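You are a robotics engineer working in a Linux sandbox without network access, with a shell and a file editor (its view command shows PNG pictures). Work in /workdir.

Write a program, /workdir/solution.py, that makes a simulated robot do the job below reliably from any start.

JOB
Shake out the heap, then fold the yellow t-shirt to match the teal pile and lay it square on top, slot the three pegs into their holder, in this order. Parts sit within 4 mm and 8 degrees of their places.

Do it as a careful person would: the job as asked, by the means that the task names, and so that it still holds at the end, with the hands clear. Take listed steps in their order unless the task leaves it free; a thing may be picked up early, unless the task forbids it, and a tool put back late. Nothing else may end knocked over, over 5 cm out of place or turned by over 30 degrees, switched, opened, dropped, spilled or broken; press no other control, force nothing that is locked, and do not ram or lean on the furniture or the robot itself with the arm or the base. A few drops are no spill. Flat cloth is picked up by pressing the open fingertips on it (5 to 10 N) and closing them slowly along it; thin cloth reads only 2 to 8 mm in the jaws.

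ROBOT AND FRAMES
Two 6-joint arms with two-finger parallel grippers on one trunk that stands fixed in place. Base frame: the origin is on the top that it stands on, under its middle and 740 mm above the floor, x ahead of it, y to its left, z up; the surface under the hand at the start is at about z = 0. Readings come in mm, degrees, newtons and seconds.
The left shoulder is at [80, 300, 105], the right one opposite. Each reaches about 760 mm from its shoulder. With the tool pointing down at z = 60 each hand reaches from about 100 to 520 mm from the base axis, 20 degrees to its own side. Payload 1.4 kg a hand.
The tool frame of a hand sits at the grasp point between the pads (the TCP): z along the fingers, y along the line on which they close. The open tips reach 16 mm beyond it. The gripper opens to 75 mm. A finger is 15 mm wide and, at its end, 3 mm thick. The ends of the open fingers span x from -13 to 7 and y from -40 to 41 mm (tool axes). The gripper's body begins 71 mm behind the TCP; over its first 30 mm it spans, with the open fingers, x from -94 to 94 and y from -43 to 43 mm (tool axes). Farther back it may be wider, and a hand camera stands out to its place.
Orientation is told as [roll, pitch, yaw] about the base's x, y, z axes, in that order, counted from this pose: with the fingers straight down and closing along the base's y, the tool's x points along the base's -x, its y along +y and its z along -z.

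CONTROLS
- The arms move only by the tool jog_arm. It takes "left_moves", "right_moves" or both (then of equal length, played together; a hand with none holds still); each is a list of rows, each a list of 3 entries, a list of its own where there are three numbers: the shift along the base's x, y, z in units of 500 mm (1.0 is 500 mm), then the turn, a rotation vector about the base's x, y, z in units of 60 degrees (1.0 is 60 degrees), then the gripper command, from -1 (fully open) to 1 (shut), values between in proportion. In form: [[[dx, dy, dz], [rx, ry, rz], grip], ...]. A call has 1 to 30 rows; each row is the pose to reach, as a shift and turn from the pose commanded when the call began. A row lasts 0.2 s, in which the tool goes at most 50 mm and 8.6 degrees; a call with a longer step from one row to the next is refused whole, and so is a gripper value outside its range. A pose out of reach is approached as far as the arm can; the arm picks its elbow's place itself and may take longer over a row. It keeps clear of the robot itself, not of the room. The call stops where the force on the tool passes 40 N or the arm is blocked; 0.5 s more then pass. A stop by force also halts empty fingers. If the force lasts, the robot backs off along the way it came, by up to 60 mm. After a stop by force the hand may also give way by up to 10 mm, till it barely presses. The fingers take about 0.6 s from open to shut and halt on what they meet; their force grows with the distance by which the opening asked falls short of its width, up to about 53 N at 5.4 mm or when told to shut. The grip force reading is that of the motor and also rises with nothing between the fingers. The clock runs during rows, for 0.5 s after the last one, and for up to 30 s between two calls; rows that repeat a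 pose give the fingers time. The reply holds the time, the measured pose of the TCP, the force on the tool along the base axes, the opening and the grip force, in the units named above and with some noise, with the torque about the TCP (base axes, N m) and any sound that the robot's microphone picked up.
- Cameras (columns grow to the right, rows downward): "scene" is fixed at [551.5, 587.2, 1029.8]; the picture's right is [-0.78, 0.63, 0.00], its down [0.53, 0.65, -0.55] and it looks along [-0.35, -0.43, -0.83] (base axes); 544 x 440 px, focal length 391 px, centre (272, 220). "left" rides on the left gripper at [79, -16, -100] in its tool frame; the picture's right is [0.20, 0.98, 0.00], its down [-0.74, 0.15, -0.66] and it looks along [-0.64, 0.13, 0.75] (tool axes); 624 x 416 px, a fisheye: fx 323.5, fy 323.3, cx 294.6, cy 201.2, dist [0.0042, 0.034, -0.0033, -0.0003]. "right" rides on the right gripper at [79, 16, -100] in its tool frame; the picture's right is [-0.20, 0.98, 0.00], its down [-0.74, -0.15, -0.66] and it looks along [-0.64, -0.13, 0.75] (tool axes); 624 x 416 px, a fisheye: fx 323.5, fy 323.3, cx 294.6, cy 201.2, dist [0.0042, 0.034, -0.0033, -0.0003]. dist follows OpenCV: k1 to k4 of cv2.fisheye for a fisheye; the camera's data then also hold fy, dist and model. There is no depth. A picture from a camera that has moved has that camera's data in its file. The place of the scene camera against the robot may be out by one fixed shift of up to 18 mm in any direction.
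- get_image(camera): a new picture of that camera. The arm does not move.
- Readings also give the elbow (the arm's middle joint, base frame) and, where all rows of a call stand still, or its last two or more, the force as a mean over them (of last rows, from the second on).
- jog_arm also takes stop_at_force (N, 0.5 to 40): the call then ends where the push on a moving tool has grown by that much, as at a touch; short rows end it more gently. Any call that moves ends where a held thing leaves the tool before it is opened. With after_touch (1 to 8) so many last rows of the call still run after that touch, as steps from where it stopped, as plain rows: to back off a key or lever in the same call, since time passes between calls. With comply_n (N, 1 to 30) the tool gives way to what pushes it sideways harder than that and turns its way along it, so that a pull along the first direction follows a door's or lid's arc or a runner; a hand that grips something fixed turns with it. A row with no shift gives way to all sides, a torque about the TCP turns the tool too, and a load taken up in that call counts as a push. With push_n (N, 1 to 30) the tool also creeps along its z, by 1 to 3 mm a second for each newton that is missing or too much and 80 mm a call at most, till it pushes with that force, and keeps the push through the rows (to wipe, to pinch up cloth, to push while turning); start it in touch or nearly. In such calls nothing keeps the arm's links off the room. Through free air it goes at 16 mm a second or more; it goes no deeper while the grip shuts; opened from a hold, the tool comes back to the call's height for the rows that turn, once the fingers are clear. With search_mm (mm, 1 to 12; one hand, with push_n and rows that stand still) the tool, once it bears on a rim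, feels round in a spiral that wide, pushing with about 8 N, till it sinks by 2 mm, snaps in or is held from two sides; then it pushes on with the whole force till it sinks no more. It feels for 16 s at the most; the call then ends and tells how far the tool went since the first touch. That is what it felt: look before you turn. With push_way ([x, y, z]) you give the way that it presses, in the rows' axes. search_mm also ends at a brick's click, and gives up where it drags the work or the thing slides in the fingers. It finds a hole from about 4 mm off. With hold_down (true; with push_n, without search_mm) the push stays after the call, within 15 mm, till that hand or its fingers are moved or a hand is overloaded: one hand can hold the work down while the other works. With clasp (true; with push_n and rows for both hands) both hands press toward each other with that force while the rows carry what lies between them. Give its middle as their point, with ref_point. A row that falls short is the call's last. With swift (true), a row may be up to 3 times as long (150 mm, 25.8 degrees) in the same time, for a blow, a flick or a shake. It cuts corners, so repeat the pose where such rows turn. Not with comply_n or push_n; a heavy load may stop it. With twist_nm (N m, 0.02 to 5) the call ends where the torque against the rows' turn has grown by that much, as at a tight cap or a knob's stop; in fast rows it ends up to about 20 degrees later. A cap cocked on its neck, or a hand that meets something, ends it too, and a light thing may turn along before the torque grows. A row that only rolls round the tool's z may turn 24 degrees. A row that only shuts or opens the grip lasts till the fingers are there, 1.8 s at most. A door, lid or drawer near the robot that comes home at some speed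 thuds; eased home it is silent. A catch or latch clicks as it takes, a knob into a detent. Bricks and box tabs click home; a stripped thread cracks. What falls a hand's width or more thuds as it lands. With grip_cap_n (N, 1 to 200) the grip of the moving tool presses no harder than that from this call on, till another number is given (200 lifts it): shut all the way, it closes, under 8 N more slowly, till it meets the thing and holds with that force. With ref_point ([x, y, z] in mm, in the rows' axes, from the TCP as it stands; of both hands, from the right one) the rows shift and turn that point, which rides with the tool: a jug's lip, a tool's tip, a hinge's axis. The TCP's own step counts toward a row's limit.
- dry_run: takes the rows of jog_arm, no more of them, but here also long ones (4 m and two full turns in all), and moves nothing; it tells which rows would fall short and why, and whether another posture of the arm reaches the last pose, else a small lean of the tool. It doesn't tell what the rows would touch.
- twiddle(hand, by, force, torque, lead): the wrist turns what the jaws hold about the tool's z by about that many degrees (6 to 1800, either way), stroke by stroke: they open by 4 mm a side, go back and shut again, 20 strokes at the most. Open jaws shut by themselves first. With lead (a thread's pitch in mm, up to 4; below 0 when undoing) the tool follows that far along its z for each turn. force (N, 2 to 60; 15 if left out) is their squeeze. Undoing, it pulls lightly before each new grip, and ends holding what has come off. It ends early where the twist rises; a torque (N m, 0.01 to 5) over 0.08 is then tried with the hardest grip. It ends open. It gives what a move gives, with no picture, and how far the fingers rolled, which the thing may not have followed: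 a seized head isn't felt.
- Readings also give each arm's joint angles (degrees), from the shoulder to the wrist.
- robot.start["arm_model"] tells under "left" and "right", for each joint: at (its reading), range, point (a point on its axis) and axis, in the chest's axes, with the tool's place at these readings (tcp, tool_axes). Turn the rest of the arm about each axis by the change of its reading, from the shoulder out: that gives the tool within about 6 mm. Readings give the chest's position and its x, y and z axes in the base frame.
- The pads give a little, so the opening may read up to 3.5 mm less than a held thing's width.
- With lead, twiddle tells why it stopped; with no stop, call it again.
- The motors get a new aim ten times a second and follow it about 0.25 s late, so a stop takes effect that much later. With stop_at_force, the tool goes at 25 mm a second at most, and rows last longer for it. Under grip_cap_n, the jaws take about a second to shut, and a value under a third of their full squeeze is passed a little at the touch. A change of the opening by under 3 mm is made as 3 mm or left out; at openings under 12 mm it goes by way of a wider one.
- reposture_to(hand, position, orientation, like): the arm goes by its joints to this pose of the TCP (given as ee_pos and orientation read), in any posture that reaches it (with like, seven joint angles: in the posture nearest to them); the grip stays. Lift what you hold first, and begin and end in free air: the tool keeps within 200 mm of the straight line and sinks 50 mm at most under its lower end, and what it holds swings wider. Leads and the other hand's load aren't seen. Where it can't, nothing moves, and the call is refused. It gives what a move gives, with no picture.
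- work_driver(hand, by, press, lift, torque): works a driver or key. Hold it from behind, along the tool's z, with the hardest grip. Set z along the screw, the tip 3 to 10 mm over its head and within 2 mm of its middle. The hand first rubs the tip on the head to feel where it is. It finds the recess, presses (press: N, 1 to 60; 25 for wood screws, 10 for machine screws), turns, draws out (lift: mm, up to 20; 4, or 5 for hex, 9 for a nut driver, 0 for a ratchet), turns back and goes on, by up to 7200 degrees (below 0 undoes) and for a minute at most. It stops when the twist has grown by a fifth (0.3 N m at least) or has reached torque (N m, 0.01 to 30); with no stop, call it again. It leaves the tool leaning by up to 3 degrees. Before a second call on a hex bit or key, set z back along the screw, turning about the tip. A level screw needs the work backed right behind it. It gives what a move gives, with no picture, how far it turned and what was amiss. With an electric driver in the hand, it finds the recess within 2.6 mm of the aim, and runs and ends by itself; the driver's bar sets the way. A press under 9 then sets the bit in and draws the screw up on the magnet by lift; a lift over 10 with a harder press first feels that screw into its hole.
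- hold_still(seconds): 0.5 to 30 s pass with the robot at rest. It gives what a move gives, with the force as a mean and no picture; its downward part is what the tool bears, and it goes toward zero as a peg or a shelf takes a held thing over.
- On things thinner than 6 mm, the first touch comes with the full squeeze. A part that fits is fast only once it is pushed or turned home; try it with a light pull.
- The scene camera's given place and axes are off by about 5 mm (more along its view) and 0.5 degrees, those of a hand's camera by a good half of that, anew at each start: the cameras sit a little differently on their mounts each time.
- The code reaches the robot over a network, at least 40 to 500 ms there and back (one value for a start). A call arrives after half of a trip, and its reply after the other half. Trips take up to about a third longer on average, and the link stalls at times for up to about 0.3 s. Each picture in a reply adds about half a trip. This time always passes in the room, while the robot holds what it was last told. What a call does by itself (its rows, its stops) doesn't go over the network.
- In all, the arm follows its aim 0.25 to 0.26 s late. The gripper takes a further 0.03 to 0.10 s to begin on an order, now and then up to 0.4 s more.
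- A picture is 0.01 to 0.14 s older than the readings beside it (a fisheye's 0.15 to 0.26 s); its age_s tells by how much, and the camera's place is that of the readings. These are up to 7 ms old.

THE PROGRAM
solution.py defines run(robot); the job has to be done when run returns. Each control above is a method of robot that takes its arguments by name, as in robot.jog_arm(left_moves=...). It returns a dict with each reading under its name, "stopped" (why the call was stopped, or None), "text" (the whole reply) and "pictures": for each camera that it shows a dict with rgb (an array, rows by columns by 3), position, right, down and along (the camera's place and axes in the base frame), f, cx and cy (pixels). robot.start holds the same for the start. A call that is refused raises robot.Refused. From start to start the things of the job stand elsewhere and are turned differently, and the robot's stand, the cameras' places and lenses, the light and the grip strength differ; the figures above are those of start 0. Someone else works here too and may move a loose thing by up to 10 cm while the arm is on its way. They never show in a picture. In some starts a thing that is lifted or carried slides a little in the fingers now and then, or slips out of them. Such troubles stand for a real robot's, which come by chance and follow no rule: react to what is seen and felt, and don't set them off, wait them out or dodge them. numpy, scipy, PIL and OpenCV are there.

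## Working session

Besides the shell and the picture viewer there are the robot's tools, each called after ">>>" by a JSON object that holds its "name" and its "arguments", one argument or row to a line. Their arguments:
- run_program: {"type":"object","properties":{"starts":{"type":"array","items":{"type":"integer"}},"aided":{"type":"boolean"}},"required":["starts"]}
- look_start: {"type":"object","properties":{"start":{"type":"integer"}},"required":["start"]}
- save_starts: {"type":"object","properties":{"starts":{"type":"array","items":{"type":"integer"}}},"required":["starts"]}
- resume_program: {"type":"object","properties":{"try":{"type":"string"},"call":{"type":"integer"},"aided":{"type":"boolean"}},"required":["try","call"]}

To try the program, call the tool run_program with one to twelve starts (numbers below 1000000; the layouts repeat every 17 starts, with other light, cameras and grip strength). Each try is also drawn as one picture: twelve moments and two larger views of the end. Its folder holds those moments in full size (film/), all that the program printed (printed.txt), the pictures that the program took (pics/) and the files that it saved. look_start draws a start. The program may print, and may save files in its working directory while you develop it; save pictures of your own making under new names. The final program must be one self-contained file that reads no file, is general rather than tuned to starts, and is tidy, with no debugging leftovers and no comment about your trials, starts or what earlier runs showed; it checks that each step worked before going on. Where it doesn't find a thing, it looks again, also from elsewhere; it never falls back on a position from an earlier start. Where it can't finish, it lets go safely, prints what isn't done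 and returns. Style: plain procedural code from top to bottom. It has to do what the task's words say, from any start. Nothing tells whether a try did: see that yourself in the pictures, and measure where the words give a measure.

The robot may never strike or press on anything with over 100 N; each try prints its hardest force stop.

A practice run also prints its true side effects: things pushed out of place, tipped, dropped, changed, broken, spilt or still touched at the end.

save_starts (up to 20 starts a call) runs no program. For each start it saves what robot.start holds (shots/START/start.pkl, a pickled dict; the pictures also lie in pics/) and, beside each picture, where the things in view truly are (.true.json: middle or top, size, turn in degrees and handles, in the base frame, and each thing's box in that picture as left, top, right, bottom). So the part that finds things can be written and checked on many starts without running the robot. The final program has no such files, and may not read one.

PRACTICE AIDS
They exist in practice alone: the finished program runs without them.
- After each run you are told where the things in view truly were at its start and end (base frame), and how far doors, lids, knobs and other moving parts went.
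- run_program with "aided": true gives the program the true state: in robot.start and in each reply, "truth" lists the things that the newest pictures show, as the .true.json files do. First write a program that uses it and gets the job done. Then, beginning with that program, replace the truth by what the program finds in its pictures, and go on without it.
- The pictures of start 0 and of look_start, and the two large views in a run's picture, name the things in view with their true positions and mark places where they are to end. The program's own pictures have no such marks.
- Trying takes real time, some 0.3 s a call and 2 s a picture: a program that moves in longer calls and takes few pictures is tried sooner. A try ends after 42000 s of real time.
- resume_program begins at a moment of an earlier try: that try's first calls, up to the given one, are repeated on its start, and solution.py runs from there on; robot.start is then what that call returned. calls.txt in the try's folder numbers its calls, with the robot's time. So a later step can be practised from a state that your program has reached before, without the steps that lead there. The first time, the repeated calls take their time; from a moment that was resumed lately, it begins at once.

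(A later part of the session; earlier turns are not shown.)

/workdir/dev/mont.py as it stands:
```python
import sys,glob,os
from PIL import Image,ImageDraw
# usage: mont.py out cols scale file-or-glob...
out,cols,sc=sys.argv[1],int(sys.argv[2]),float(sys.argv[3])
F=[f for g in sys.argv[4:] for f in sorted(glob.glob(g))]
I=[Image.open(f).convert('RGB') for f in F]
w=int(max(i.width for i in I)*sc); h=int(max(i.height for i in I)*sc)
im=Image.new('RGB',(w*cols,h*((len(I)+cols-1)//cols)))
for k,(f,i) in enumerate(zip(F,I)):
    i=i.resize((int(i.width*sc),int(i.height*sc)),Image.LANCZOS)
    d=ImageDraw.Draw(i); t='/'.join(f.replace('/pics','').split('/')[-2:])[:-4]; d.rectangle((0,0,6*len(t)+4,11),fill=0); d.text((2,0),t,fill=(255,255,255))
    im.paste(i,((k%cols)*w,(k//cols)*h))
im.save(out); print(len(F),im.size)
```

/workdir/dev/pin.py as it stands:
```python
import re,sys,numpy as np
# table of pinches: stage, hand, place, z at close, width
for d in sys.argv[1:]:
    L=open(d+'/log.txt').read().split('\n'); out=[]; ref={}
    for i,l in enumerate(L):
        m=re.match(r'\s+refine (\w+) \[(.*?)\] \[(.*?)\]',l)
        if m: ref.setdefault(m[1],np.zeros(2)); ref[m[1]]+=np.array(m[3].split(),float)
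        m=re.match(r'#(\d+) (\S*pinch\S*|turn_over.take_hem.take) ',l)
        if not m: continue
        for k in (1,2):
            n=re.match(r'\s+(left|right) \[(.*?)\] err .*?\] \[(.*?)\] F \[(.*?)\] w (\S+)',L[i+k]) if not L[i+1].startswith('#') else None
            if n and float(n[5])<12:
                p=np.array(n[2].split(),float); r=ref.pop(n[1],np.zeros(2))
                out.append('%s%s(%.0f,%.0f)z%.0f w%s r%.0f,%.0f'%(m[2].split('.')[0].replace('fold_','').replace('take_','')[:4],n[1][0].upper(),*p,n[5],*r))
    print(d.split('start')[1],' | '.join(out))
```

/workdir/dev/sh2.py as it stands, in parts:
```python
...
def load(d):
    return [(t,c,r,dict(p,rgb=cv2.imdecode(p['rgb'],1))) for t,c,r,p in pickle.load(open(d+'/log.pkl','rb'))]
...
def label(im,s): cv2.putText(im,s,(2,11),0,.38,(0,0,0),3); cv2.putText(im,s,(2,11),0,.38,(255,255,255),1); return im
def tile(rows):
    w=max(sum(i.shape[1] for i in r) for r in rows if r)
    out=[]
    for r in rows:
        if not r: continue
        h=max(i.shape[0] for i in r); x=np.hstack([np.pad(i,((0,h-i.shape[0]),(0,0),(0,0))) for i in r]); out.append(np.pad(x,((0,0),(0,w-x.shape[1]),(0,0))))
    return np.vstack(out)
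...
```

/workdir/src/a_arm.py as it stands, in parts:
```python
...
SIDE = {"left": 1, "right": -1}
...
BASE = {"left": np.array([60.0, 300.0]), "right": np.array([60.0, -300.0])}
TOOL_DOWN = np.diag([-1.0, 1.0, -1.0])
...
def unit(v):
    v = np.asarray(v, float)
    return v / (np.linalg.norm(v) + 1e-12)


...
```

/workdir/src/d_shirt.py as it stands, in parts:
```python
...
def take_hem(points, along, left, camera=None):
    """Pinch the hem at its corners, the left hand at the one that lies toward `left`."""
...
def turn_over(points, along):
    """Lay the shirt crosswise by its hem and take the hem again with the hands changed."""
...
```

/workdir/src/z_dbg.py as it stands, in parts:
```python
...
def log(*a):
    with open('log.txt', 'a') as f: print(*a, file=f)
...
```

View /tmp/m1.jpg

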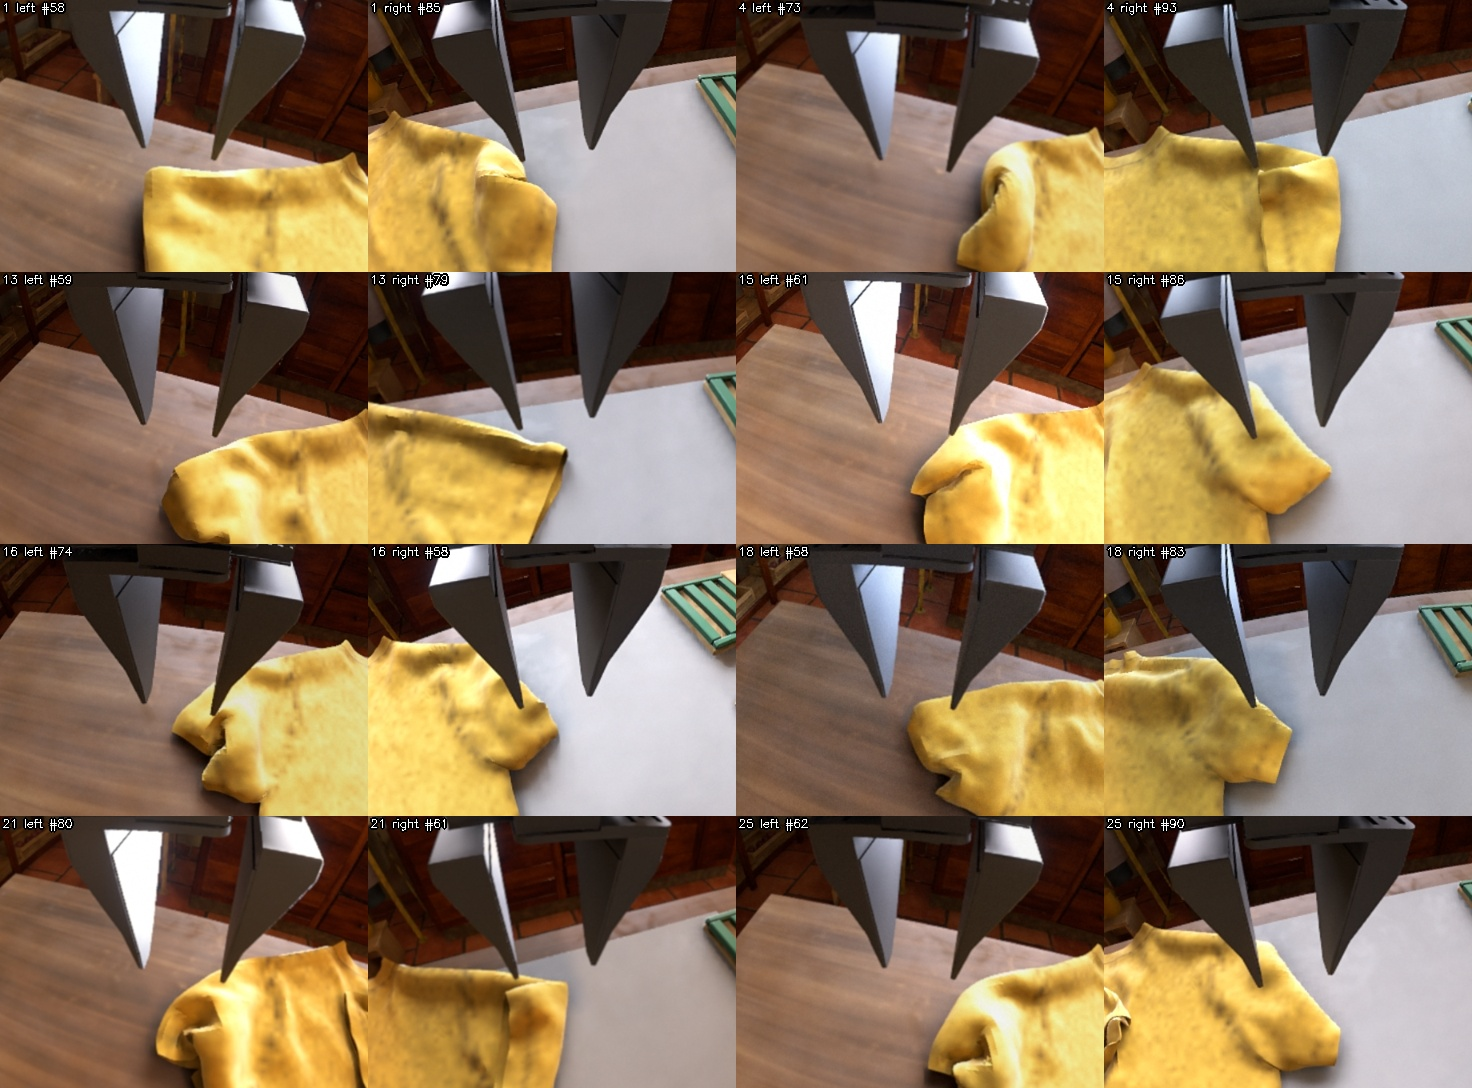

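```bash
cd /workdir; for s in 3 2 5 8 21; do echo == $s; grep -v "plan \|  fly" runs/014_start$s/log.txt | grep -B16 STOPPED | cut -c1-150 | sed 's/wall [0-9]*//'; done; python3 dev/pin.py runs/014_start{2,3,5,8,21}
```

```text
== 3
    left [517.3 -29.   53.5] err [ 1. -2. -3.] [-5.1, -46.6, -91.3] F [-4.1, 2.7, -0.6] w 42.8
    right [198.3 -14.1  56.7] err [ 0. -0. -1.] [6.3, 0.4, -44.9] F [-1.3, -2.5, -0.9] w 43.2
  refine left [513. -66.] [ -6. -51.]
  refine right [194. -18.] [-3.  1.]
#65 turn_over.take_hem.take t 72.3   ["left hand out of reach, approached as far as the arm can: row 1 (row 1: the arm can't take that pose f
    left [513.2 -40.8  52.8] err [ 3. 37. -4.] [-5.7, -46.8, -91.1] F [0.0, -0.8, -0.3] w 42.8
    right [195.9 -13.4  57.1] err [ 1. -0. -0.] [6.0, -0.4, -45.1] F [0.8, -0.1, 0.4] w 43.2
#66 turn_over.take_hem.take t 73.6   ["left hand out of reach, approached as far as the arm can: row 3 (row 3: the arm can't take that pose f
    left [506.8 -77.4  34.4] err [-0. 21. 29.] [-5.4, -46.7, -91.2] F [-0.6, -0.4, 0.1] w 42.8
    right [196.  -12.   25.7] err [-1. -1. 19.] [5.8, -0.3, -45.1] F [0.8, -0.4, 1.4] w 43.2
#69 turn_over.take_hem.take t 76.3   ['left hand out of reach, approached as far as the arm can: row 5 (row 5: joint 3 at its end (1 is at th
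    left [507.6 -78.1  20.9] err [ 22.  -3. -12.] [-5.7, -46.8, -90.9] F [4.4, -2.4, -1.0] w 34.6
    right [198.4  -9.9  12.5] err [-13. -13. -11.] [5.9, -0.2, -45.3] F [-1.3, -1.7, 0.1] w 34.2
#70 turn_over.carry.go t 82.0   
    left [439.8 200.3 420.2] err [-0.  2.  0.] [39.0, -53.4, -59.3] F [1.2, -0.3, 2.8] w 0.0
    right [ 438.5 -116.1  417. ] err [-2.  2. -3.] [-5.5, -65.8, 50.1] F [3.6, 0.9, 2.9] w 1.4
STOPPED the cloth slipped from the fingers
== 2
#79 turn_over.take_hem.take t 104.3   
    left [498.2 -81.2  12. ] err [ 3. -0.  0.] [6.7, -49.9, -85.6] F [1.5, 1.9, 4.1] w 15.8
#80 turn_over.take_hem.take t 105.8   
    left [ 512.5 -100.9   55.5] err [ -9.   3. -11.] [4.1, -49.5, -83.2] F [-3.3, 2.7, -1.4] w 16.0
#82 turn_over.take_hem.take t 107.7   
    left [507.  -45.3  55.3] err [-1.  4.  0.] [-1.3, -48.2, -77.4] F [-0.4, -0.6, -1.3] w 59.2
  refine left [ 515. -107.] [1. 0.]
#84 turn_over.take_hem.take t 109.6   
    left [513.4 -73.5  11.5] err [ 1. -4.  7.] [-0.3, -49.1, -79.5] F [-6.1, 4.9, 5.2] w 59.2
#86 turn_over.take_hem.take t 112.9   
    left [490.9 -80.4  11.1] err [ 7. -1. -0.] [1.5, -49.9, -80.9] F [1.5, 3.7, 7.3] w 0.0
MISS ['left']
#88 turn_over.take_hem.take t 114.9   
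    left [494.1 -80.8  11.9] err [ 3. -0.  1.] [3.4, -50.4, -82.0] F [3.4, 1.6, 5.1] w 15.8
#89 turn_over.take_hem.take t 116.4   
    left [ 508.2 -102.5   58.5] err [-9.  1. -8.] [2.0, -49.8, -80.7] F [5.3, -4.0, -0.5] w 16.0
STOPPED the fingers do not get hold of the cloth
== 5
#141 fold_side.take.let_go t 170.7   
    right [191.1 204.4  54.6] err [  1. -22. -23.] [34.5, -36.4, -2.4] F [0.0, -0.5, -2.2] w 15.8
#143 fold_side.take.pinch t 172.1   
    right [161.2 177.8  66.3] err [-2.  1.  2.] [28.0, -39.4, -0.2] F [-0.2, -0.2, -1.5] w 51.1
  refine right [186. 205.] [18. 31.]
#145 fold_side.take.pinch t 173.5   
    right [182.8 207.6  65.9] err [ 2. -0.  2.] [29.4, -39.9, -2.6] F [-0.7, -3.8, -0.2] w 51.1
  refine right [204. 236.] [-6. -7.]
#147 fold_side.take.pinch t 175.0   ["right hand out of reach, approached as far as the arm can: row 3 (row 3: the arm would meet the robot's
    right [186.8 213.2  28.7] err [-4. -1. 15.] [27.6, -39.6, -1.0] F [-0.7, -1.0, 2.0] w 51.1
#149 fold_side.take.pinch t 176.2   ["right hand out of reach, approached as far as the arm can: row 1 (row 1: the arm would meet the robot's
    right [187.3 214.   28.3] err [-7. 24.  9.] [27.9, -39.6, -1.2] F [-0.6, 0.7, 2.2] w 51.1
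  travel {'left': np.float64(176.20239738019268), 'right': np.float64(113.09612951704895)} sleeve at 253.0 295.0
#150 fold_side.carry.go t 179.7   
    left [464.2  63.7   9.1] err [ 4. -4. -6.] [22.8, -15.7, -9.6] F [-5.0, 5.2, 0.1] w 2.5
    right [187.   99.9  13.2] err [-0. -1. -2.] [42.9, -0.1, -0.3] F [0.0, 0.4, 2.1] w 0.7
STOPPED the cloth slipped from the fingers
== 8
#85 fold_side.take.pinch t 86.7   
    left [ 152.1 -137.6   61.5] err [-3.  0.  3.] [13.1, -49.8, -71.0] F [-0.3, -2.5, 0.5] w 51.1
  refine left [ 188. -180.] [ 32.  -60.3]
#87 fold_side.take.pinch t 87.9   
    left [ 186.6 -198.8   58.5] err [-0. -1. -0.] [14.1, -50.1, -71.5] F [-0.2, 4.2, -1.0] w 51.1
  refine left [ 220. -241.] [-19.3  40.2]
#89 fold_side.take.pinch t 89.0   
    left [ 168.  -157.4   57. ] err [ 1.  0. -2.] [14.2, -48.6, -71.8] F [1.4, -2.6, -0.2] w 51.1
#90 fold_side.take.pinch t 90.3  stopped in row 3 (left hand): the force on the tool passed its limit at 55 N (the readings are from after th
    left [ 177.2 -169.7   33.4] err [-3.  5. 25.] [14.3, -49.3, -72.4] F [-1.3, 7.7, 7.5] w 50.8
#92 fold_side.take.pinch t 93.0   
    left [ 199.6 -163.8   30.3] err [ 0. -7.  1.] [13.6, -51.0, -71.8] F [-1.6, -0.1, 5.3] w 1.8
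  travel {'right': np.float64(100.36497417589061), 'left': np.float64(60.25331267392366)} sleeve at 233.0 329.0
#93 fold_side.carry.go t 96.5   
    left [ 201.9 -101.1   12.6] err [ 1.  2. -2.] [-26.2, 1.9, -2.8] F [2.9, -1.1, 7.7] w 0.0
    right [492.1 -87.4  17.4] err [-2.  2.  2.] [-6.3, -15.8, 2.4] F [-5.8, -3.0, -1.2] w 1.8
STOPPED the cloth slipped from the fingers
== 21
    right [594.2 -45.8  58.2] err [ 4.  2. -0.] [10.0, -33.7, 26.6] F [-7.2, -2.5, -1.8] w 44.0
  refine left [555. 125.] [-2.  -2.2]
  refine right [605. -45.] [22. 12.]
#109 fold_in_half.take.pinch t 107.1   ["right hand out of reach, approached as far as the arm can: row 1 (row 1: the arm can't take that pos
    left [539.6 124.4  58.2] err [ 0. -0.  0.] [-9.1, -25.6, -25.6] F [6.6, -0.7, 1.0] w 43.3
    right [603.9 -41.4  61.5] err [-9. -5.  3.] [10.0, -33.7, 26.8] F [-3.3, -1.1, 0.2] w 44.0
#110 fold_in_half.take.pinch t 107.8   ["right hand out of reach, approached as far as the arm can: row 1 (row 1: the arm can't take that pos
    left [543.9 118.8  47.5] err [-4.  3. 40.] [-9.2, -25.9, -25.8] F [-0.6, 0.6, 0.0] w 43.3
    right [609.2 -38.2  65.2] err [-14. -13.  58.] [9.8, -35.1, 27.0] F [-4.0, -1.8, 7.1] w 43.8
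#113 fold_in_half.take.pinch t 109.2  stopped in row 2 (right hand): the force on the tool passed its limit at 40 N (the readings are from af
    left [543.8 118.8  47.1] err [10. 19.  3.] [-9.2, -26.0, -25.8] F [-2.4, 1.0, -0.4] w 43.3
    right [594.  -44.8  31.6] err [ -4. -25. -30.] [10.5, -29.5, 26.5] F [-3.7, -2.1, -3.7] w 44.0
  half fold [-377.  -22.] 88.89449772691984
#114 fold_in_half.carry.go t 115.2   
    left [191.8 103.5  29. ] err [-0. -0.  1.] [2.0, -1.3, -131.9] F [-0.4, 1.2, 1.2] w 0.0
    right [194.8 -71.9  37.2] err [3. 2. 9.] [-10.7, -25.7, 165.8] F [-1.5, -1.6, -0.5] w 0.0
STOPPED the cloth slipped from the fingers
2 heapL(303,257)z5 w2.6 r-3,0 | heapR(428,140)z13 w2.2 r-18,14 | turnL(296,174)z4 w2.1 r-14,-16 | turnR(325,-94)z4 w2.5 r-4,-13 | turnL(496,-90)z11 w0.0 r-2,-74 | turnR(214,-18)z7 w2.5 r-13,-5 | turnL(495,-81)z11 w0.0 r-1,3 | turnL(491,-80)z11 w0.0 r1,0
3 heapL(296,258)z5 w2.2 r1,7 | heapR(422,136)z14 w2.2 r-15,19 | turnL(299,136)z-2 w1.8 r15,9 | turnR(303,-132)z5 w2.2 r24,11
5 heapL(303,260)z4 w2.5 r-4,-1 | heapR(420,130)z10 w2.2 r-12,11 | turnL(295,168)z6 w2.2 r-11,9 | turnR(317,-98)z2 w2.2 r-1,11 | turnL(502,-72)z18 w0.0 r-6,-41 | turnR(219,4)z4 w2.2 r-4,12 | turnL(484,-63)z18 w0.0 r-3,6 | turnL(476,-66)z19 w1.8 r-4,-1 | sideR(475,-179)z1 w2.5 r-7,22 | sideL(179,-132)z12 w2.2 r-20,-8 | sideL(461,244)z0 w2.5 r-4,-1 | sideR(187,209)z16 w0.0 r11,39 | sideR(190,192)z17 w0.0 r-9,-12
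8 heapL(307,248)z2 w3.2 r1,-8 | heapR(424,135)z7 w3.6 r-17,7 | hemL(312,99)z4 w4.3 r-0,-44 | hemR(363,-144)z2 w2.5 r5,-22 | sideR(491,-190)z6 w1.8 r1,-23 | sideL(180,-101)z19 w0.0 r1,-49 | sideL(189,-159)z26 w0.0 r7,-26 | sideL(200,-164)z30 w1.8 r13,-20
21 heapL(287,245)z1 w2.2 r0,-10 | heapR(392,132)z12 w2.9 r3,33 | hemL(339,132)z1 w2.4 r16,3 | hemR(350,-126)z5 w4.2 r13,16 | sideR(529,-173)z4 w2.7 r18,2 | sideL(198,-123)z4 w3.8 r21,7 | sideL(479,198)z0 w2.2 r-2,-5 | sideR(212,178)z25 w1.7 r32,28
```

```bash
cd /workdir; cat > dev/floorfit.py <<'E'
import re,sys,glob,numpy as np
ns={}; exec(open('/workdir/src/a_arm.py').read(),ns); globals().update(ns)
D=[]
for d in sys.argv[1:]:
    L=open(d+'/log.txt').read().split('\n')
    for i,l in enumerate(L):
        m=re.match(r'#(\d+) (\S*pinch\S*|turn_over.take_hem.take) ',l)
        if not m or 'reach' in l or 'stopped' in l or 'stack' in l: continue
        for k in (1,2):
            n=re.match(r'\s+(left|right) \[(.*?)\] err .*?\] \[(.*?)\] F \[(.*?)\] w (\S+)',L[i+k]) if not L[i+1].startswith('#') else None
            if n and float(n[5])<8:
                p=np.array(n[2].split(),float); R=Rot.from_euler('xyz',eval(n[3]),degrees=True).as_matrix()@TOOL_DOWN
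                out=unit(p[:2]-BASE[n[1]])
                D.append((int(d.split('start')[1]),SIDE[n[1]],np.linalg.norm(p[:2]-BASE[n[1]]),np.hypot(*R[:2,2]),R[:2,2]@out,abs(R[2,0]),abs(R[2,1]),eval(n[4])[2],p[2],float(n[5]),'heap' in l))
D=np.array(D); print(len(D)); np.set_printoptions(suppress=True,precision=2,linewidth=170)
s,h,r,lean,rad,ex,ey,F,z,w,heap=D.T
for name,X in {'r,ex':[r/100,ex],'r,rad,ex':[r/100,rad,ex],'r,lean,rad,ex,ey,h,F,heap':[r/100,lean,rad,ex,ey,h,F,heap],'rad,ex':[rad,ex],'rad':[rad],'lean2':[lean**2],'ex':[ex]}.items():
    X=np.c_[np.ones(len(D)),np.array(X).T]; c=np.linalg.lstsq(X,z,rcond=None)[0]; e=z-X@c; print(name,c,'rms %.1f'%e.std())
X=np.c_[np.ones(len(D)),rad,ex]; e=z-X@np.linalg.lstsq(X,z,rcond=None)[0]
for i in np.unique(s): print(int(i),e[(s==i)&(h>0)].round(),e[(s==i)&(h<0)].round())
E
python3 dev/floorfit.py runs/014_*
```

```text
126
r,ex [ 1.7  -0.19 19.05] rms 4.1
r,rad,ex [ 3.09 -0.64  5.78 15.89] rms 4.1
r,lean,rad,ex,ey,h,F,heap [  8.68  -0.64  -2.77  11.15  13.94 -10.05   0.07  -0.49  -0.24] rms 3.9
rad,ex [ 0.95  3.9  15.38] rms 4.1
rad [ 1.87 18.56] rms 4.6
lean2 [ 2.23 23.12] rms 4.1
ex [ 1.04 18.45] rms 4.1
1 [-1. -0. -2. -1. -5. -4.] [-3. -1. -3. -6.  1. -7.]
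2 [ 3. -2. -3. -4. -4.] [2. 2. 5.]
3 [ 3. -8.] [4. 1.]
4 [-1. -1.  2. -4. -9.] [ -1.   2.   1.   5.   5. -10.]
5 [ 3.  1.  3.  3.  4.  5. -1.] [ 0.  0.  3. -0.  1.  4.]
8 [ 0.  2. 12. 12. 14.] [-3. -1.  4.]
13 [-2.  0. -1. -1. -4. -4. -4.] [ 3. -1.  4. -0.  4.]
15 [-3.  2.  0. -2. -2.] [-3. -0.  1. -2. -1. -6.]
16 [ 1.  1.  4. -1.  0.  0.] [ 1.  1. -0.  5.  7. -2. -2.]
18 [-0. -2. -0.  1. -4.] [-3. -2. -1. -4.  1. -6. -7. -6.]
21 [-2. -0. -6. -1.] [ 6.  3.  1. 10.]
25 [-0.  1. -0.  5.  5.  7.  6.] [-4. -1. -1. -6.  0. -7.]
```

```bash
cd /workdir; for s in 1 4 13 15 16 18 21 25 2 5; do echo "== $s: $(grep '^span' runs/014_start$s/log.txt | awk '{printf "%.0f/%.0fN/%.0f  ",$2,$4,$6}')"; grep -E 'collar|  body|travel' runs/014_start$s/log.txt | sed 's/np.float64//g' | cut -c1-130| tail -4; done; grep -h "TRUTH #" runs/014_start4/log.txt | cut -c1-420
```

```text
== 1: 283/0N/1  365/1N/1  412/0N/2  461/1N/3  488/3N/8  
  body [170.  27.] -0.7 width 322.0 fill 0.95 length 445.0 span 419.0
  collar -8.0
  travel {'left': (146.4949542348565), 'right': (92.9968838343571)} sleeve at 202.0 354.0
  travel {'right': (184.64638063328493), 'left': (64.95148549684498)} sleeve at 208.0 308.0
== 4: 216/-0N/0  295/0N/1  367/1N/4  394/6N/16  415/10N/31  
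  body [156.  38.] -0.6 width 331.0 fill 0.96 length 440.0 span 408.0
  collar 2.0
  travel {'left': (127.03048692926205), 'right': (112.07381556720264)} sleeve at 206.0 315.0
  travel {'right': (181.6842366280584), 'left': (95.31110471723991)} sleeve at 196.0 352.0
== 13: 254/1N/2  337/2N/2  416/-0N/3  460/3N/6  484/5N/13  490/4N/17  
  body [184.  13.] 2.6 width 319.0 fill 0.98 length 434.0 span 470.0
  collar 3.0
  travel {'left': (166.50345927019345), 'right': (102.2374612060791)} sleeve at 229.0 328.0
  travel {'right': (246.22300734375716), 'left': (140.4255380158889)} sleeve at 236.0 317.0
== 15: 274/-0N/2  354/0N/2  433/1N/3  474/4N/7  490/5N/11  
  body [158.  40.] -0.0 width 326.0 fill 0.97 length 446.0 span 428.0
  collar -2.0
  travel {'left': (180.62546591081338), 'right': (107.2381843283606)} sleeve at 215.0 324.0
  travel {'right': (180.00220292754716), 'left': (93.40328599962277)} sleeve at 194.0 272.0
== 16: 262/0N/0  343/1N/0  421/0N/1  468/2N/3  488/3N/8  
  body [149.  21.] -1.2 width 322.0 fill 0.91 length 451.0 span 433.0
  collar 4.0
  travel {'right': (167.5692519410399), 'left': (98.65017160494574)} sleeve at 200.0 294.0
  travel {'left': (132.07772498770152), 'right': (111.50482066231058)} sleeve at 232.0 317.0
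== 18: 269/2N/0  352/-0N/0  431/1N/1  473/3N/4  490/4N/8  
  body [156.  23.] -0.0 width 318.0 fill 0.92 length 446.0 span 446.0
  collar 48.0
  travel {'left': (203.37995789768758), 'right': (89.09182775103562)} sleeve at 230.0 324.0
  travel {'right': (180.30567789472906), 'left': (57.289762279814624)} sleeve at 206.0 274.0
== 21: 230/-1N/1  312/2N/1  384/2N/5  412/6N/16  432/11N/31  
  body [156.  11.] -0.0 width 322.0 fill 0.88 length 442.0 span 428.0
  collar 15.0
  travel {'right': (201.8228100052017), 'left': (97.70540995721706)} sleeve at 210.0 361.0
  travel {'left': (135.96722036151033), 'right': (93.22730081389102)} sleeve at 216.0 327.0
== 25: 261/0N/1  341/2N/1  419/1N/2  462/2N/6  484/6N/13  488/4N/17  
  body [178.  53.] -0.0 width 332.0 fill 0.95 length 462.0 span 430.0
  collar 9.0
  travel {'left': (192.07734720770753), 'right': (98.33910150275057)} sleeve at 222.0 337.0
  travel {'right': (106.99418768019751), 'left': (81.38162394150532)} sleeve at 196.0 279.0
== 2: 256/1N/0  335/1N/1  402/4N/7  428/7N/19  446/13N/35  
  body [300.  58.] -0.0 width 350.0 fill 0.88 length 302.0 span 458.0
== 5: 255/-0N/2  337/1N/2  407/3N/7  435/7N/18  455/13N/33  
  body [172.  14.] -0.0 width 324.0 fill 0.93 length 420.0 span 488.0
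  collar 8.0
  travel {'right': (188.79794117236838), 'left': (91.40717180441612)} sleeve at 234.0 312.0
  travel {'left': (176.20239738019268), 'right': (113.09612951704895)} sleeve at 253.0 295.0
  TRUTH #2 {'centre': [347.0, 174.0, 33.0], 'corners': [[319.0, 286.0, 6.0], [253.0, 192.0, 18.0], [421.0, 75.0, 5.0], [447.0, 125.0, 1.0]], 'top_z': 115.0, 'own_corners': [[412.0, 177.0, 2.0], [357.0, 179.0, 1.0], [319.0, 272.0, 1.0], [404.0, 96.0, 6.0]], 'lies_open': 0.2, 'neck': [265.0, 180.0, 2.0]}
  TRUTH #4 {'centre': [347.0, 174.0, 33.0], 'corners': [[319.0, 286.0, 6.0], [253.0, 192.0, 18.0], [421.0, 75.0, 5.0], [447.0, 125.0, 1.0]], 'top_z': 115.0, 'own_corners': [[412.0, 177.0, 2.0], [357.0, 179.0, 1.0], [319.0, 272.0, 1.0], [404.0, 96.0, 6.0]], 'lies_open': 0.2, 'neck': [265.0, 180.0, 2.0]}
  TRUTH #44 {'centre': [479.0, -42.0, 10.0], 'corners': [[539.0, 192.0, 9.0], [293.0, 103.0, 2.0], [328.0, -199.0, 12.0], [564.0, -201.0, 7.0]], 'top_z': 47.0, 'own_corners': [[332.0, -193.0, 3.0], [293.0, 103.0, 2.0], [545.0, 181.0, 1.0], [495.0, -194.0, 5.0]], 'lies_open': 0.58, 'neck': [467.0, -38.0, 24.0]}
  TRUTH #59 {'centre': [595.0, -45.0, 219.0], 'corners': [[594.0, 133.0, 89.0], [525.0, 134.0, 110.0], [598.0, -225.0, 81.0], [662.0, -211.0, 92.0]], 'top_z': 443.0, 'own_corners': [[601.0, -165.0, 424.0], [567.0, 99.0, 441.0], [536.0, 137.0, 99.0], [649.0, -208.0, 92.0]], 'lies_open': 0.15, 'neck': [582.0, -47.0, 28.0]}
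  TRUTH #71 {'centre': [390.0, 1.0, 5.0], 'corners': [[169.0, 160.0, 11.0], [166.0, -149.0, 2.0], [529.0, -193.0, 3.0], [541.0, 165.0, 7.0]], 'top_z': 32.0, 'own_corners': [[166.0, -149.0, 2.0], [176.0, 164.0, 4.0], [460.0, 168.0, 1.0], [516.0, -150.0, 14.0]], 'lies_open': 0.92, 'neck': [584.0, -4.0, 2.0]}
  TRUTH #91 {'centre': [386.0, -23.0, 6.0], 'corners': [[577.0, 79.0, 9.0], [160.0, 79.0, 9.0], [162.0, -146.0, 2.0], [527.0, -190.0, 3.0]], 'top_z': 33.0, 'own_corners': [[162.0, -146.0, 2.0], [168.0, 21.0, 24.0], [467.0, 48.0, 28.0], [513.0, -148.0, 14.0]], 'lies_open': 0.71, 'neck': [579.0, 1.0, 2.0]}
  TRUTH #110 {'centre': [392.0, 19.0, 8.0], 'corners': [[574.0, 106.0, 9.0], [164.0, 85.0, 9.0], [172.0, -71.0, 6.0], [589.0, -48.0, 7.0]], 'top_z': 33.0, 'own_corners': [[169.0, -9.0, 13.0], [170.0, 25.0, 24.0], [465.0, 73.0, 28.0], [528.0, 46.0, 16.0]], 'lies_open': 0.49, 'neck': [584.0, 28.0, 2.0]}
  TRUTH #144 {'centre': [239.0, 16.0, 15.0], 'corners': [[333.0, 99.0, 29.0], [158.0, 99.0, 23.0], [144.0, -52.0, 27.0], [337.0, -77.0, 14.0]], 'top_z': 42.0, 'own_corners': [[183.0, -17.0, 6.0], [176.0, 11.0, 8.0], [218.0, 90.0, 1.0], [213.0, 66.0, 5.0]], 'lies_open': 0.25, 'neck': [185.0, 13.0, 25.0]}
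  TRUTH #152 {'centre': [232.0, 5.0, 14.0], 'corners': [[326.0, 91.0, 29.0], [116.0, 99.0, 21.0], [95.0, -64.0, 16.0], [336.0, -84.0, 13.0]], 'top_z': 38.0, 'own_corners': [[179.0, -31.0, 9.0], [171.0, -4.0, 10.0], [212.0, 77.0, 1.0], [206.0, 54.0, 5.0]], 'lies_open': 0.3, 'neck': [99.0, 13.0, 2.0]}
  TRUTH #157 {'centre': [232.0, 5.0, 14.0], 'corners': [[326.0, 91.0, 29.0], [116.0, 99.0, 21.0], [95.0, -64.0, 16.0], [336.0, -84.0, 13.0]], 'top_z': 38.0, 'own_corners': [[179.0, -31.0, 9.0], [171.0, -4.0, 10.0], [212.0, 77.0, 1.0], [206.0, 54.0, 5.0]], 'lies_open': 0.3, 'neck': [99.0, 13.0, 2.0]}
  TRUTH #167 {'centre': [232.0, 5.0, 14.0], 'corners': [[326.0, 91.0, 29.0], [116.0, 99.0, 21.0], [95.0, -64.0, 16.0], [336.0, -84.0, 13.0]], 'top_z': 38.0, 'own_corners': [[179.0, -31.0, 9.0], [171.0, -4.0, 10.0], [212.0, 77.0, 1.0], [206.0, 54.0, 5.0]], 'lies_open': 0.3, 'neck': [99.0, 13.0, 2.0]}
  TRUTH #168 {'centre': [232.0, 5.0, 14.0], 'corners': [[326.0, 91.0, 29.0], [116.0, 99.0, 21.0], [95.0, -64.0, 16.0], [336.0, -84.0, 13.0]], 'top_z': 38.0, 'own_corners': [[179.0, -31.0, 9.0], [171.0, -4.0, 10.0], [212.0, 77.0, 1.0], [206.0, 54.0, 5.0]], 'lies_open': 0.3, 'neck': [99.0, 13.0, 2.0]}
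  TRUTH #182 {'centre': [313.0, 47.0, 164.0], 'corners': [[313.0, 146.0, 94.0], [258.0, 148.0, 2.0], [308.0, -55.0, 249.0], [369.0, -9.0, 73.0]], 'top_z': 316.0, 'own_corners': [[273.0, 58.0, 11.0], [264.0, 83.0, 12.0], [312.0, 54.0, 178.0], [286.0, -7.0, 157.0]], 'lies_open': 0.12, 'neck': [283.0, 36.0, 244.0]}
  TRUTH #184 {'centre': [449.0, -261.0, 159.0], 'corners': [[496.0, -149.0, 10.0], [457.0, -135.0, 2.0], [418.0, -344.0, 237.0], [480.0, -349.0, 120.0]], 'top_z': 310.0, 'own_corners': [[409.0, -246.0, 12.0], [432.0, -196.0, 12.0], [426.0, -256.0, 168.0], [422.0, -320.0, 159.0]], 'lies_open': 0.13, 'neck': [419.0, -281.0, 243.0]}
  TRUTH #196 {'centre': [342.0, -268.0, 43.0], 'corners': [[491.0, -155.0, 17.0], [187.0, -227.0, 68.0], [173.0, -336.0, 63.0], [452.0, -357.0, 26.0]], 'top_z': 90.0, 'own_corners': [[410.0, -240.0, 13.0], [429.0, -198.0, 8.0], [332.0, -251.0, 51.0], [340.0, -329.0, 51.0]], 'lies_open': 0.42, 'neck': [219.0, -282.0, 51.0]}
  TRUTH #209 {'centre': [344.0, -379.0, 43.0], 'corners': [[430.0, -187.0, 16.0], [178.0, -398.0, 55.0], [222.0, -513.0, 57.0], [477.0, -352.0, 22.0]], 'top_z': 86.0, 'own_corners': [[388.0, -304.0, 2.0], [412.0, -248.0, 7.0], [338.0, -397.0, 55.0], [357.0, -461.0, 51.0]], 'lies_open': 0.4, 'neck': [224.0, -430.0, 51.0]}
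```

```bash
cd /workdir; python3 - <<'E'
import sys; sys.path.insert(0,'dev')
from sh2 import *
globals().update({k:v for k,v in ns.items() if not k.startswith('__')})
out=[]
for s,n in ((1,164),(1,169),(1,170),(1,122),(1,76),(1,77)):
    for t,cm,r,p in load(f'runs/014_start{s}'):
        if r['n']==n: out.append(label(np.ascontiguousarray(p['rgb'][::-1,::-1,::-1]),f'{s} {n} {cm}'))
im=tile([out[:2],out[2:4],out[4:]]); im=(255*(im/255.)**.6).astype(np.uint8)
cv2.imwrite('/tmp/m1.jpg',im)
E
```

```text
(no output)
```

View /tmp/m1.jpg

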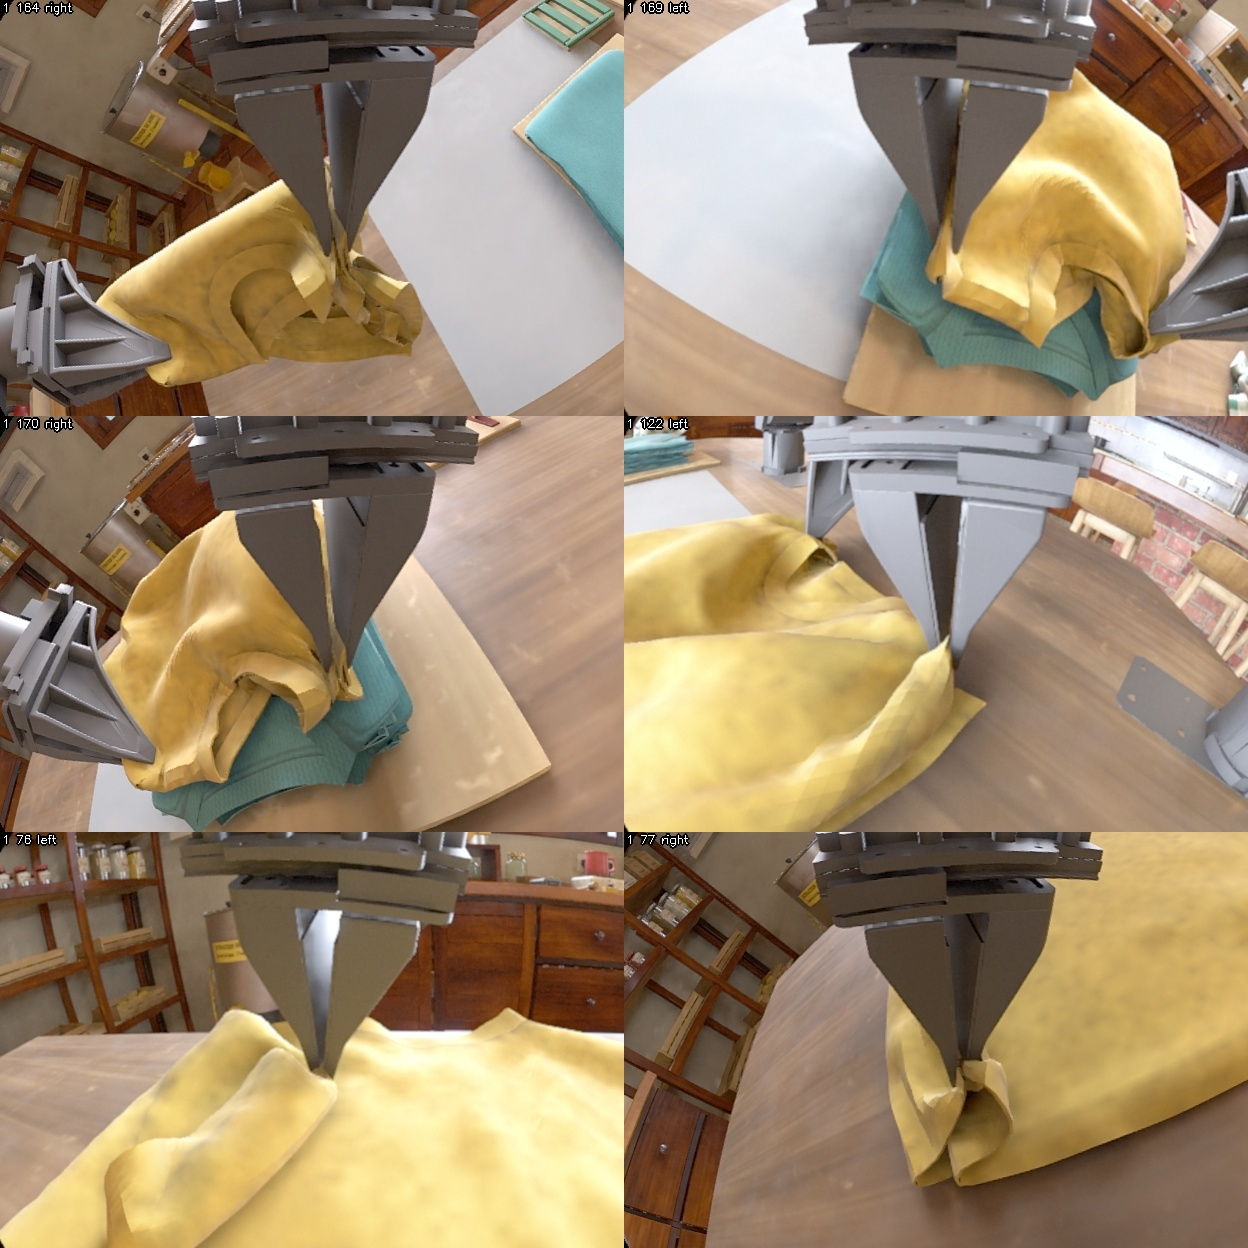

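```bash
cd /workdir; python3 - <<'E'
import sys; sys.path.insert(0,'dev')
from sh2 import *
import re
for s in (1,4,13,15,16,18,25):
    L=load(f'runs/014_start{s}'); txt=open(f'runs/014_start{s}/log.txt').read()
    V=eval(txt.split('\n')[0]); print(s,{k:V[k] for k in V if k[0]=='c' or k=='over'}, re.findall(r'half fold.*',txt))
    i=[k for k,e in enumerate(L) if e[0].startswith('fold_in_half')]
    before=[e for e in L[:i[0]] if e[1]=='scene'][-1]; mid=[L[k] for k in i if L[k][1]=='scene'][0]; after=[e for e in L[i[-1]:] if e[1]=='scene'][:3]
    for e in [before,mid]+after[::2]:
        t=[t for t in e[2]['truth'] if 'yellow' in t['name']]
        if not t: continue
        t=t[0]; c=np.array(t['corners']); print('   ',e[0][:12],'x',c[:,0].round(),'hem',np.array(t['own_corners'])[:2,0],'neck',t['neck'],'top',t['top_z'], *([e[2][h+'_ee_pos'] for h in('left','right')] if e is mid else []))
E
python3 dev/mont.py /tmp/m1.jpg 4 0.62 'runs/014_start1/*half.let_go*' 'runs/014_start4/*half.let_go*' 'runs/014_start18/*half.let_go*' 'runs/014_start15/*half.let_go*'
```

```text
1 {'cslant': 30, 'croll': 1, 'cback': 4, 'over': 5, 'cdepth': 30, 'cslope': 15, 'ctaut': 3, 'crise': 0.6} ['half fold [-387.19529675   29.78006131] 61.45643195917901']
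    see_shirt x [167. 154. 575. 561.] hem [143. 177.] neck [570.0, 7.0, 2.0] top 40.0
    fold_in_half x [337. 161. 154. 329.] hem [141. 168.] neck [157.0, 33.0, 19.0] top 45.0 [166.7, 120.4, 34.0] [159.0, -17.1, 34.5]
    see_shirt x [339. 162. 155. 329.] hem [142. 169.] neck [154.0, 33.0, 17.0] top 44.0
    see_shirt x [339. 162. 155. 329.] hem [142. 169.] neck [154.0, 33.0, 17.0] top 44.0
4 {'cslant': 0, 'croll': 0.15, 'cback': 14, 'over': 5, 'cdepth': 24, 'cslope': 15, 'ctaut': 3, 'crise': 0.6} ['half fold [-406.03392076  -29.60815837] 53.873986187342226']
    see_shirt x [574. 164. 172. 589.] hem [169. 170.] neck [584.0, 28.0, 2.0] top 33.0
    fold_in_half x [333. 158. 144. 337.] hem [183. 176.] neck [185.0, 13.0, 25.0] top 42.0 [175.0, 92.6, 36.6] [160.1, -22.7, 30.7]
    see_shirt x [326. 116.  95. 336.] hem [179. 171.] neck [99.0, 13.0, 2.0] top 38.0
    see_shirt x [326. 116.  95. 336.] hem [179. 171.] neck [99.0, 13.0, 2.0] top 38.0
13 {'cslant': 45, 'croll': 1, 'cback': 0, 'over': 5, 'cdepth': 34, 'cslope': 15, 'ctaut': 3, 'crise': 0.6} ['half fold [-359.7216601  -16.8580766] 58.93361587355956']
    see_shirt x [538. 167. 163. 572.] hem [188. 205.] neck [576.0, 44.0, 2.0] top 36.0
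    fold_in_half x [327. 163. 167. 372.] hem [188. 201.] neck [199.0, 13.0, 22.0] top 62.0 [188.4, 99.8, 36.2] [205.9, -37.6, 24.5]
    see_shirt x [326. 180. 166. 377.] hem [187. 204.] neck [197.0, 16.0, 26.0] top 56.0
    see_shirt x [326. 180. 166. 377.] hem [187. 204.] neck [197.0, 16.0, 26.0] top 56.0
15 {'cslant': 30, 'croll': 0.3, 'cback': 4, 'over': 15, 'cdepth': 30, 'cslope': 15, 'ctaut': 3, 'crise': 0.6} ['half fold [-392.91  -12.51] 68.79817908681571']
    see_shirt x [536. 149. 149. 564.] hem [135. 152.] neck [552.0, 22.0, 3.0] top 41.0
    fold_in_half x [292. 132. 109. 283.] hem [127. 143.] neck [108.0, 20.0, 27.0] top 51.0 [143.8, 101.5, 33.9] [128.5, -48.3, 32.7]
    see_shirt x [294.  99. 106. 285.] hem [127. 144.] neck [91.0, 5.0, 2.0] top 39.0
    see_shirt x [294.  99. 106. 285.] hem [127. 144.] neck [91.0, 5.0, 2.0] top 39.0
16 {'cslant': 0, 'croll': 0.4, 'cback': 14, 'over': 5, 'cdepth': 24, 'cslope': 15, 'ctaut': 3, 'crise': 0.9} ['half fold [-389.60235234    8.34004927] 84.34634572608499']
    see_shirt x [165. 156. 541. 556.] hem [172. 200.] neck [576.0, 17.0, 2.0] top 43.0
    fold_in_half x [327. 137. 141. 314.] hem [168. 208.] neck [178.0, 27.0, 40.0] top 64.0 [159.7, 124.9, 36.2] [150.6, -37.7, 33.1]
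    see_shirt x [328. 145. 138. 317.] hem [169. 208.] neck [177.0, 21.0, 31.0] top 60.0
    see_shirt x [328. 145. 138. 317.] hem [169. 208.] neck [177.0, 21.0, 31.0] top 60.0
18 {'cslant': 30, 'croll': 1, 'cback': 4, 'over': 5, 'cdepth': 30, 'cslope': 25, 'ctaut': 3, 'crise': 0.45} ['half fold [-391.   -4.] 65.17052875066805']
    see_shirt x [163. 159. 545. 563.] hem [155. 176.] neck [566.0, 24.0, 2.0] top 35.0
    fold_in_half x [322. 135. 127. 300.] hem [119. 147.] neck [125.0, 38.0, 2.0] top 43.0 [149.1, 108.3, 35.8] [142.3, -34.9, 35.9]
    see_shirt x [139. 127. 303. 323.] hem [119. 147.] neck [121.0, 36.0, 2.0] top 40.0
    see_shirt x [139. 127. 303. 323.] hem [119. 147.] neck [121.0, 36.0, 2.0] top 40.0
25 {'cslant': 30, 'croll': 0.7, 'cback': 4, 'over': 5, 'cdepth': 38, 'cslope': 15, 'ctaut': 3, 'crise': 0.6} ['half fold [-360.08    2.  ] 55.1768652913375']
    see_shirt x [180. 169. 516. 556.] hem [165. 236.] neck [566.0, 32.0, 2.0] top 40.0
    fold_in_half x [176. 148. 306. 354.] hem [148. 233.] neck [177.0, 30.0, 8.0] top 63.0 [188.1, 67.7, 31.4] [182.1, -63.1, 34.4]
    see_shirt x [193. 176. 310. 357.] hem [148. 233.] neck [176.0, 29.0, 7.0] top 61.0
    see_shirt x [193. 176. 310. 357.] hem [148. 233.] neck [176.0, 29.0, 7.0] top 61.0
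16 (1544, 1028)
```

View /tmp/m1.jpg

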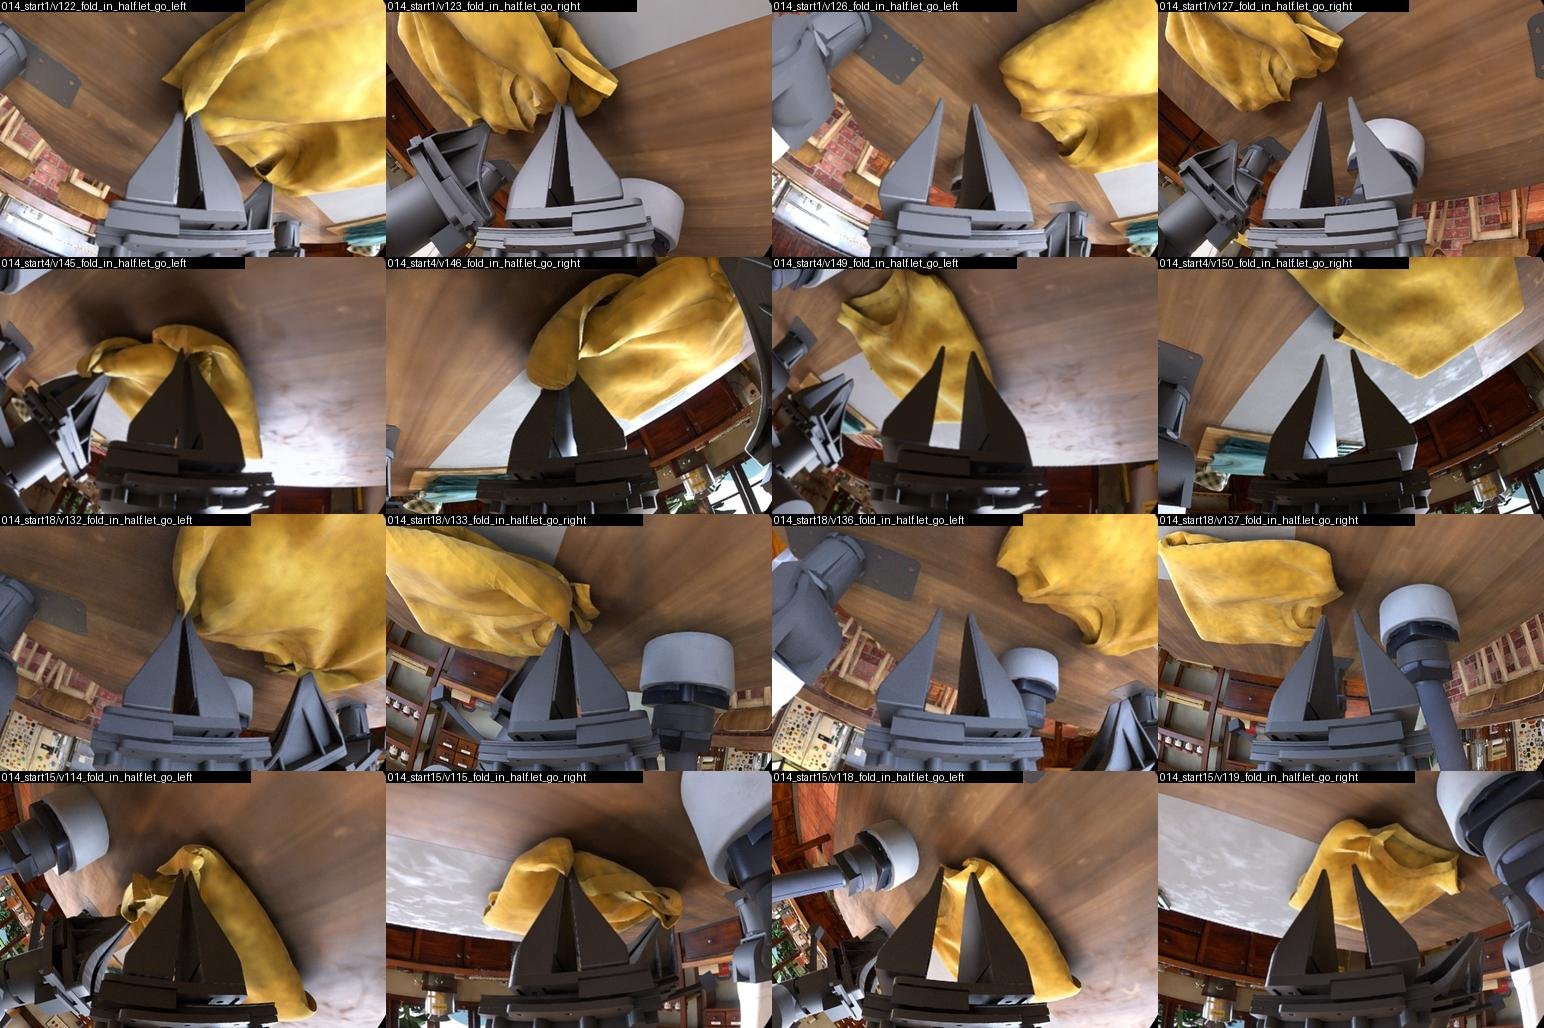

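```bash
cd /workdir; STEP=1.5 C=440,25 H=160,250 SL=0,1 PER=4 python3 dev/sh2.py /tmp/m2.jpg 'survey.look_down' runs/014_start{1,4,8,13,15,16,18,21,25,2,3,5}; STEP=1.5 C=440,25 H=160,250 SL=1,2 PER=4 python3 dev/sh2.py /tmp/m3.jpg 'see_shirt_scene' runs/014_start{1,4,8,13,15,16,18,21,25,2,3,5}; python3 dev/mont.py /tmp/m1.jpg 1 1 /tmp/m2.jpg /tmp/m3.jpg
```

```text
2 (1336, 1284)
```

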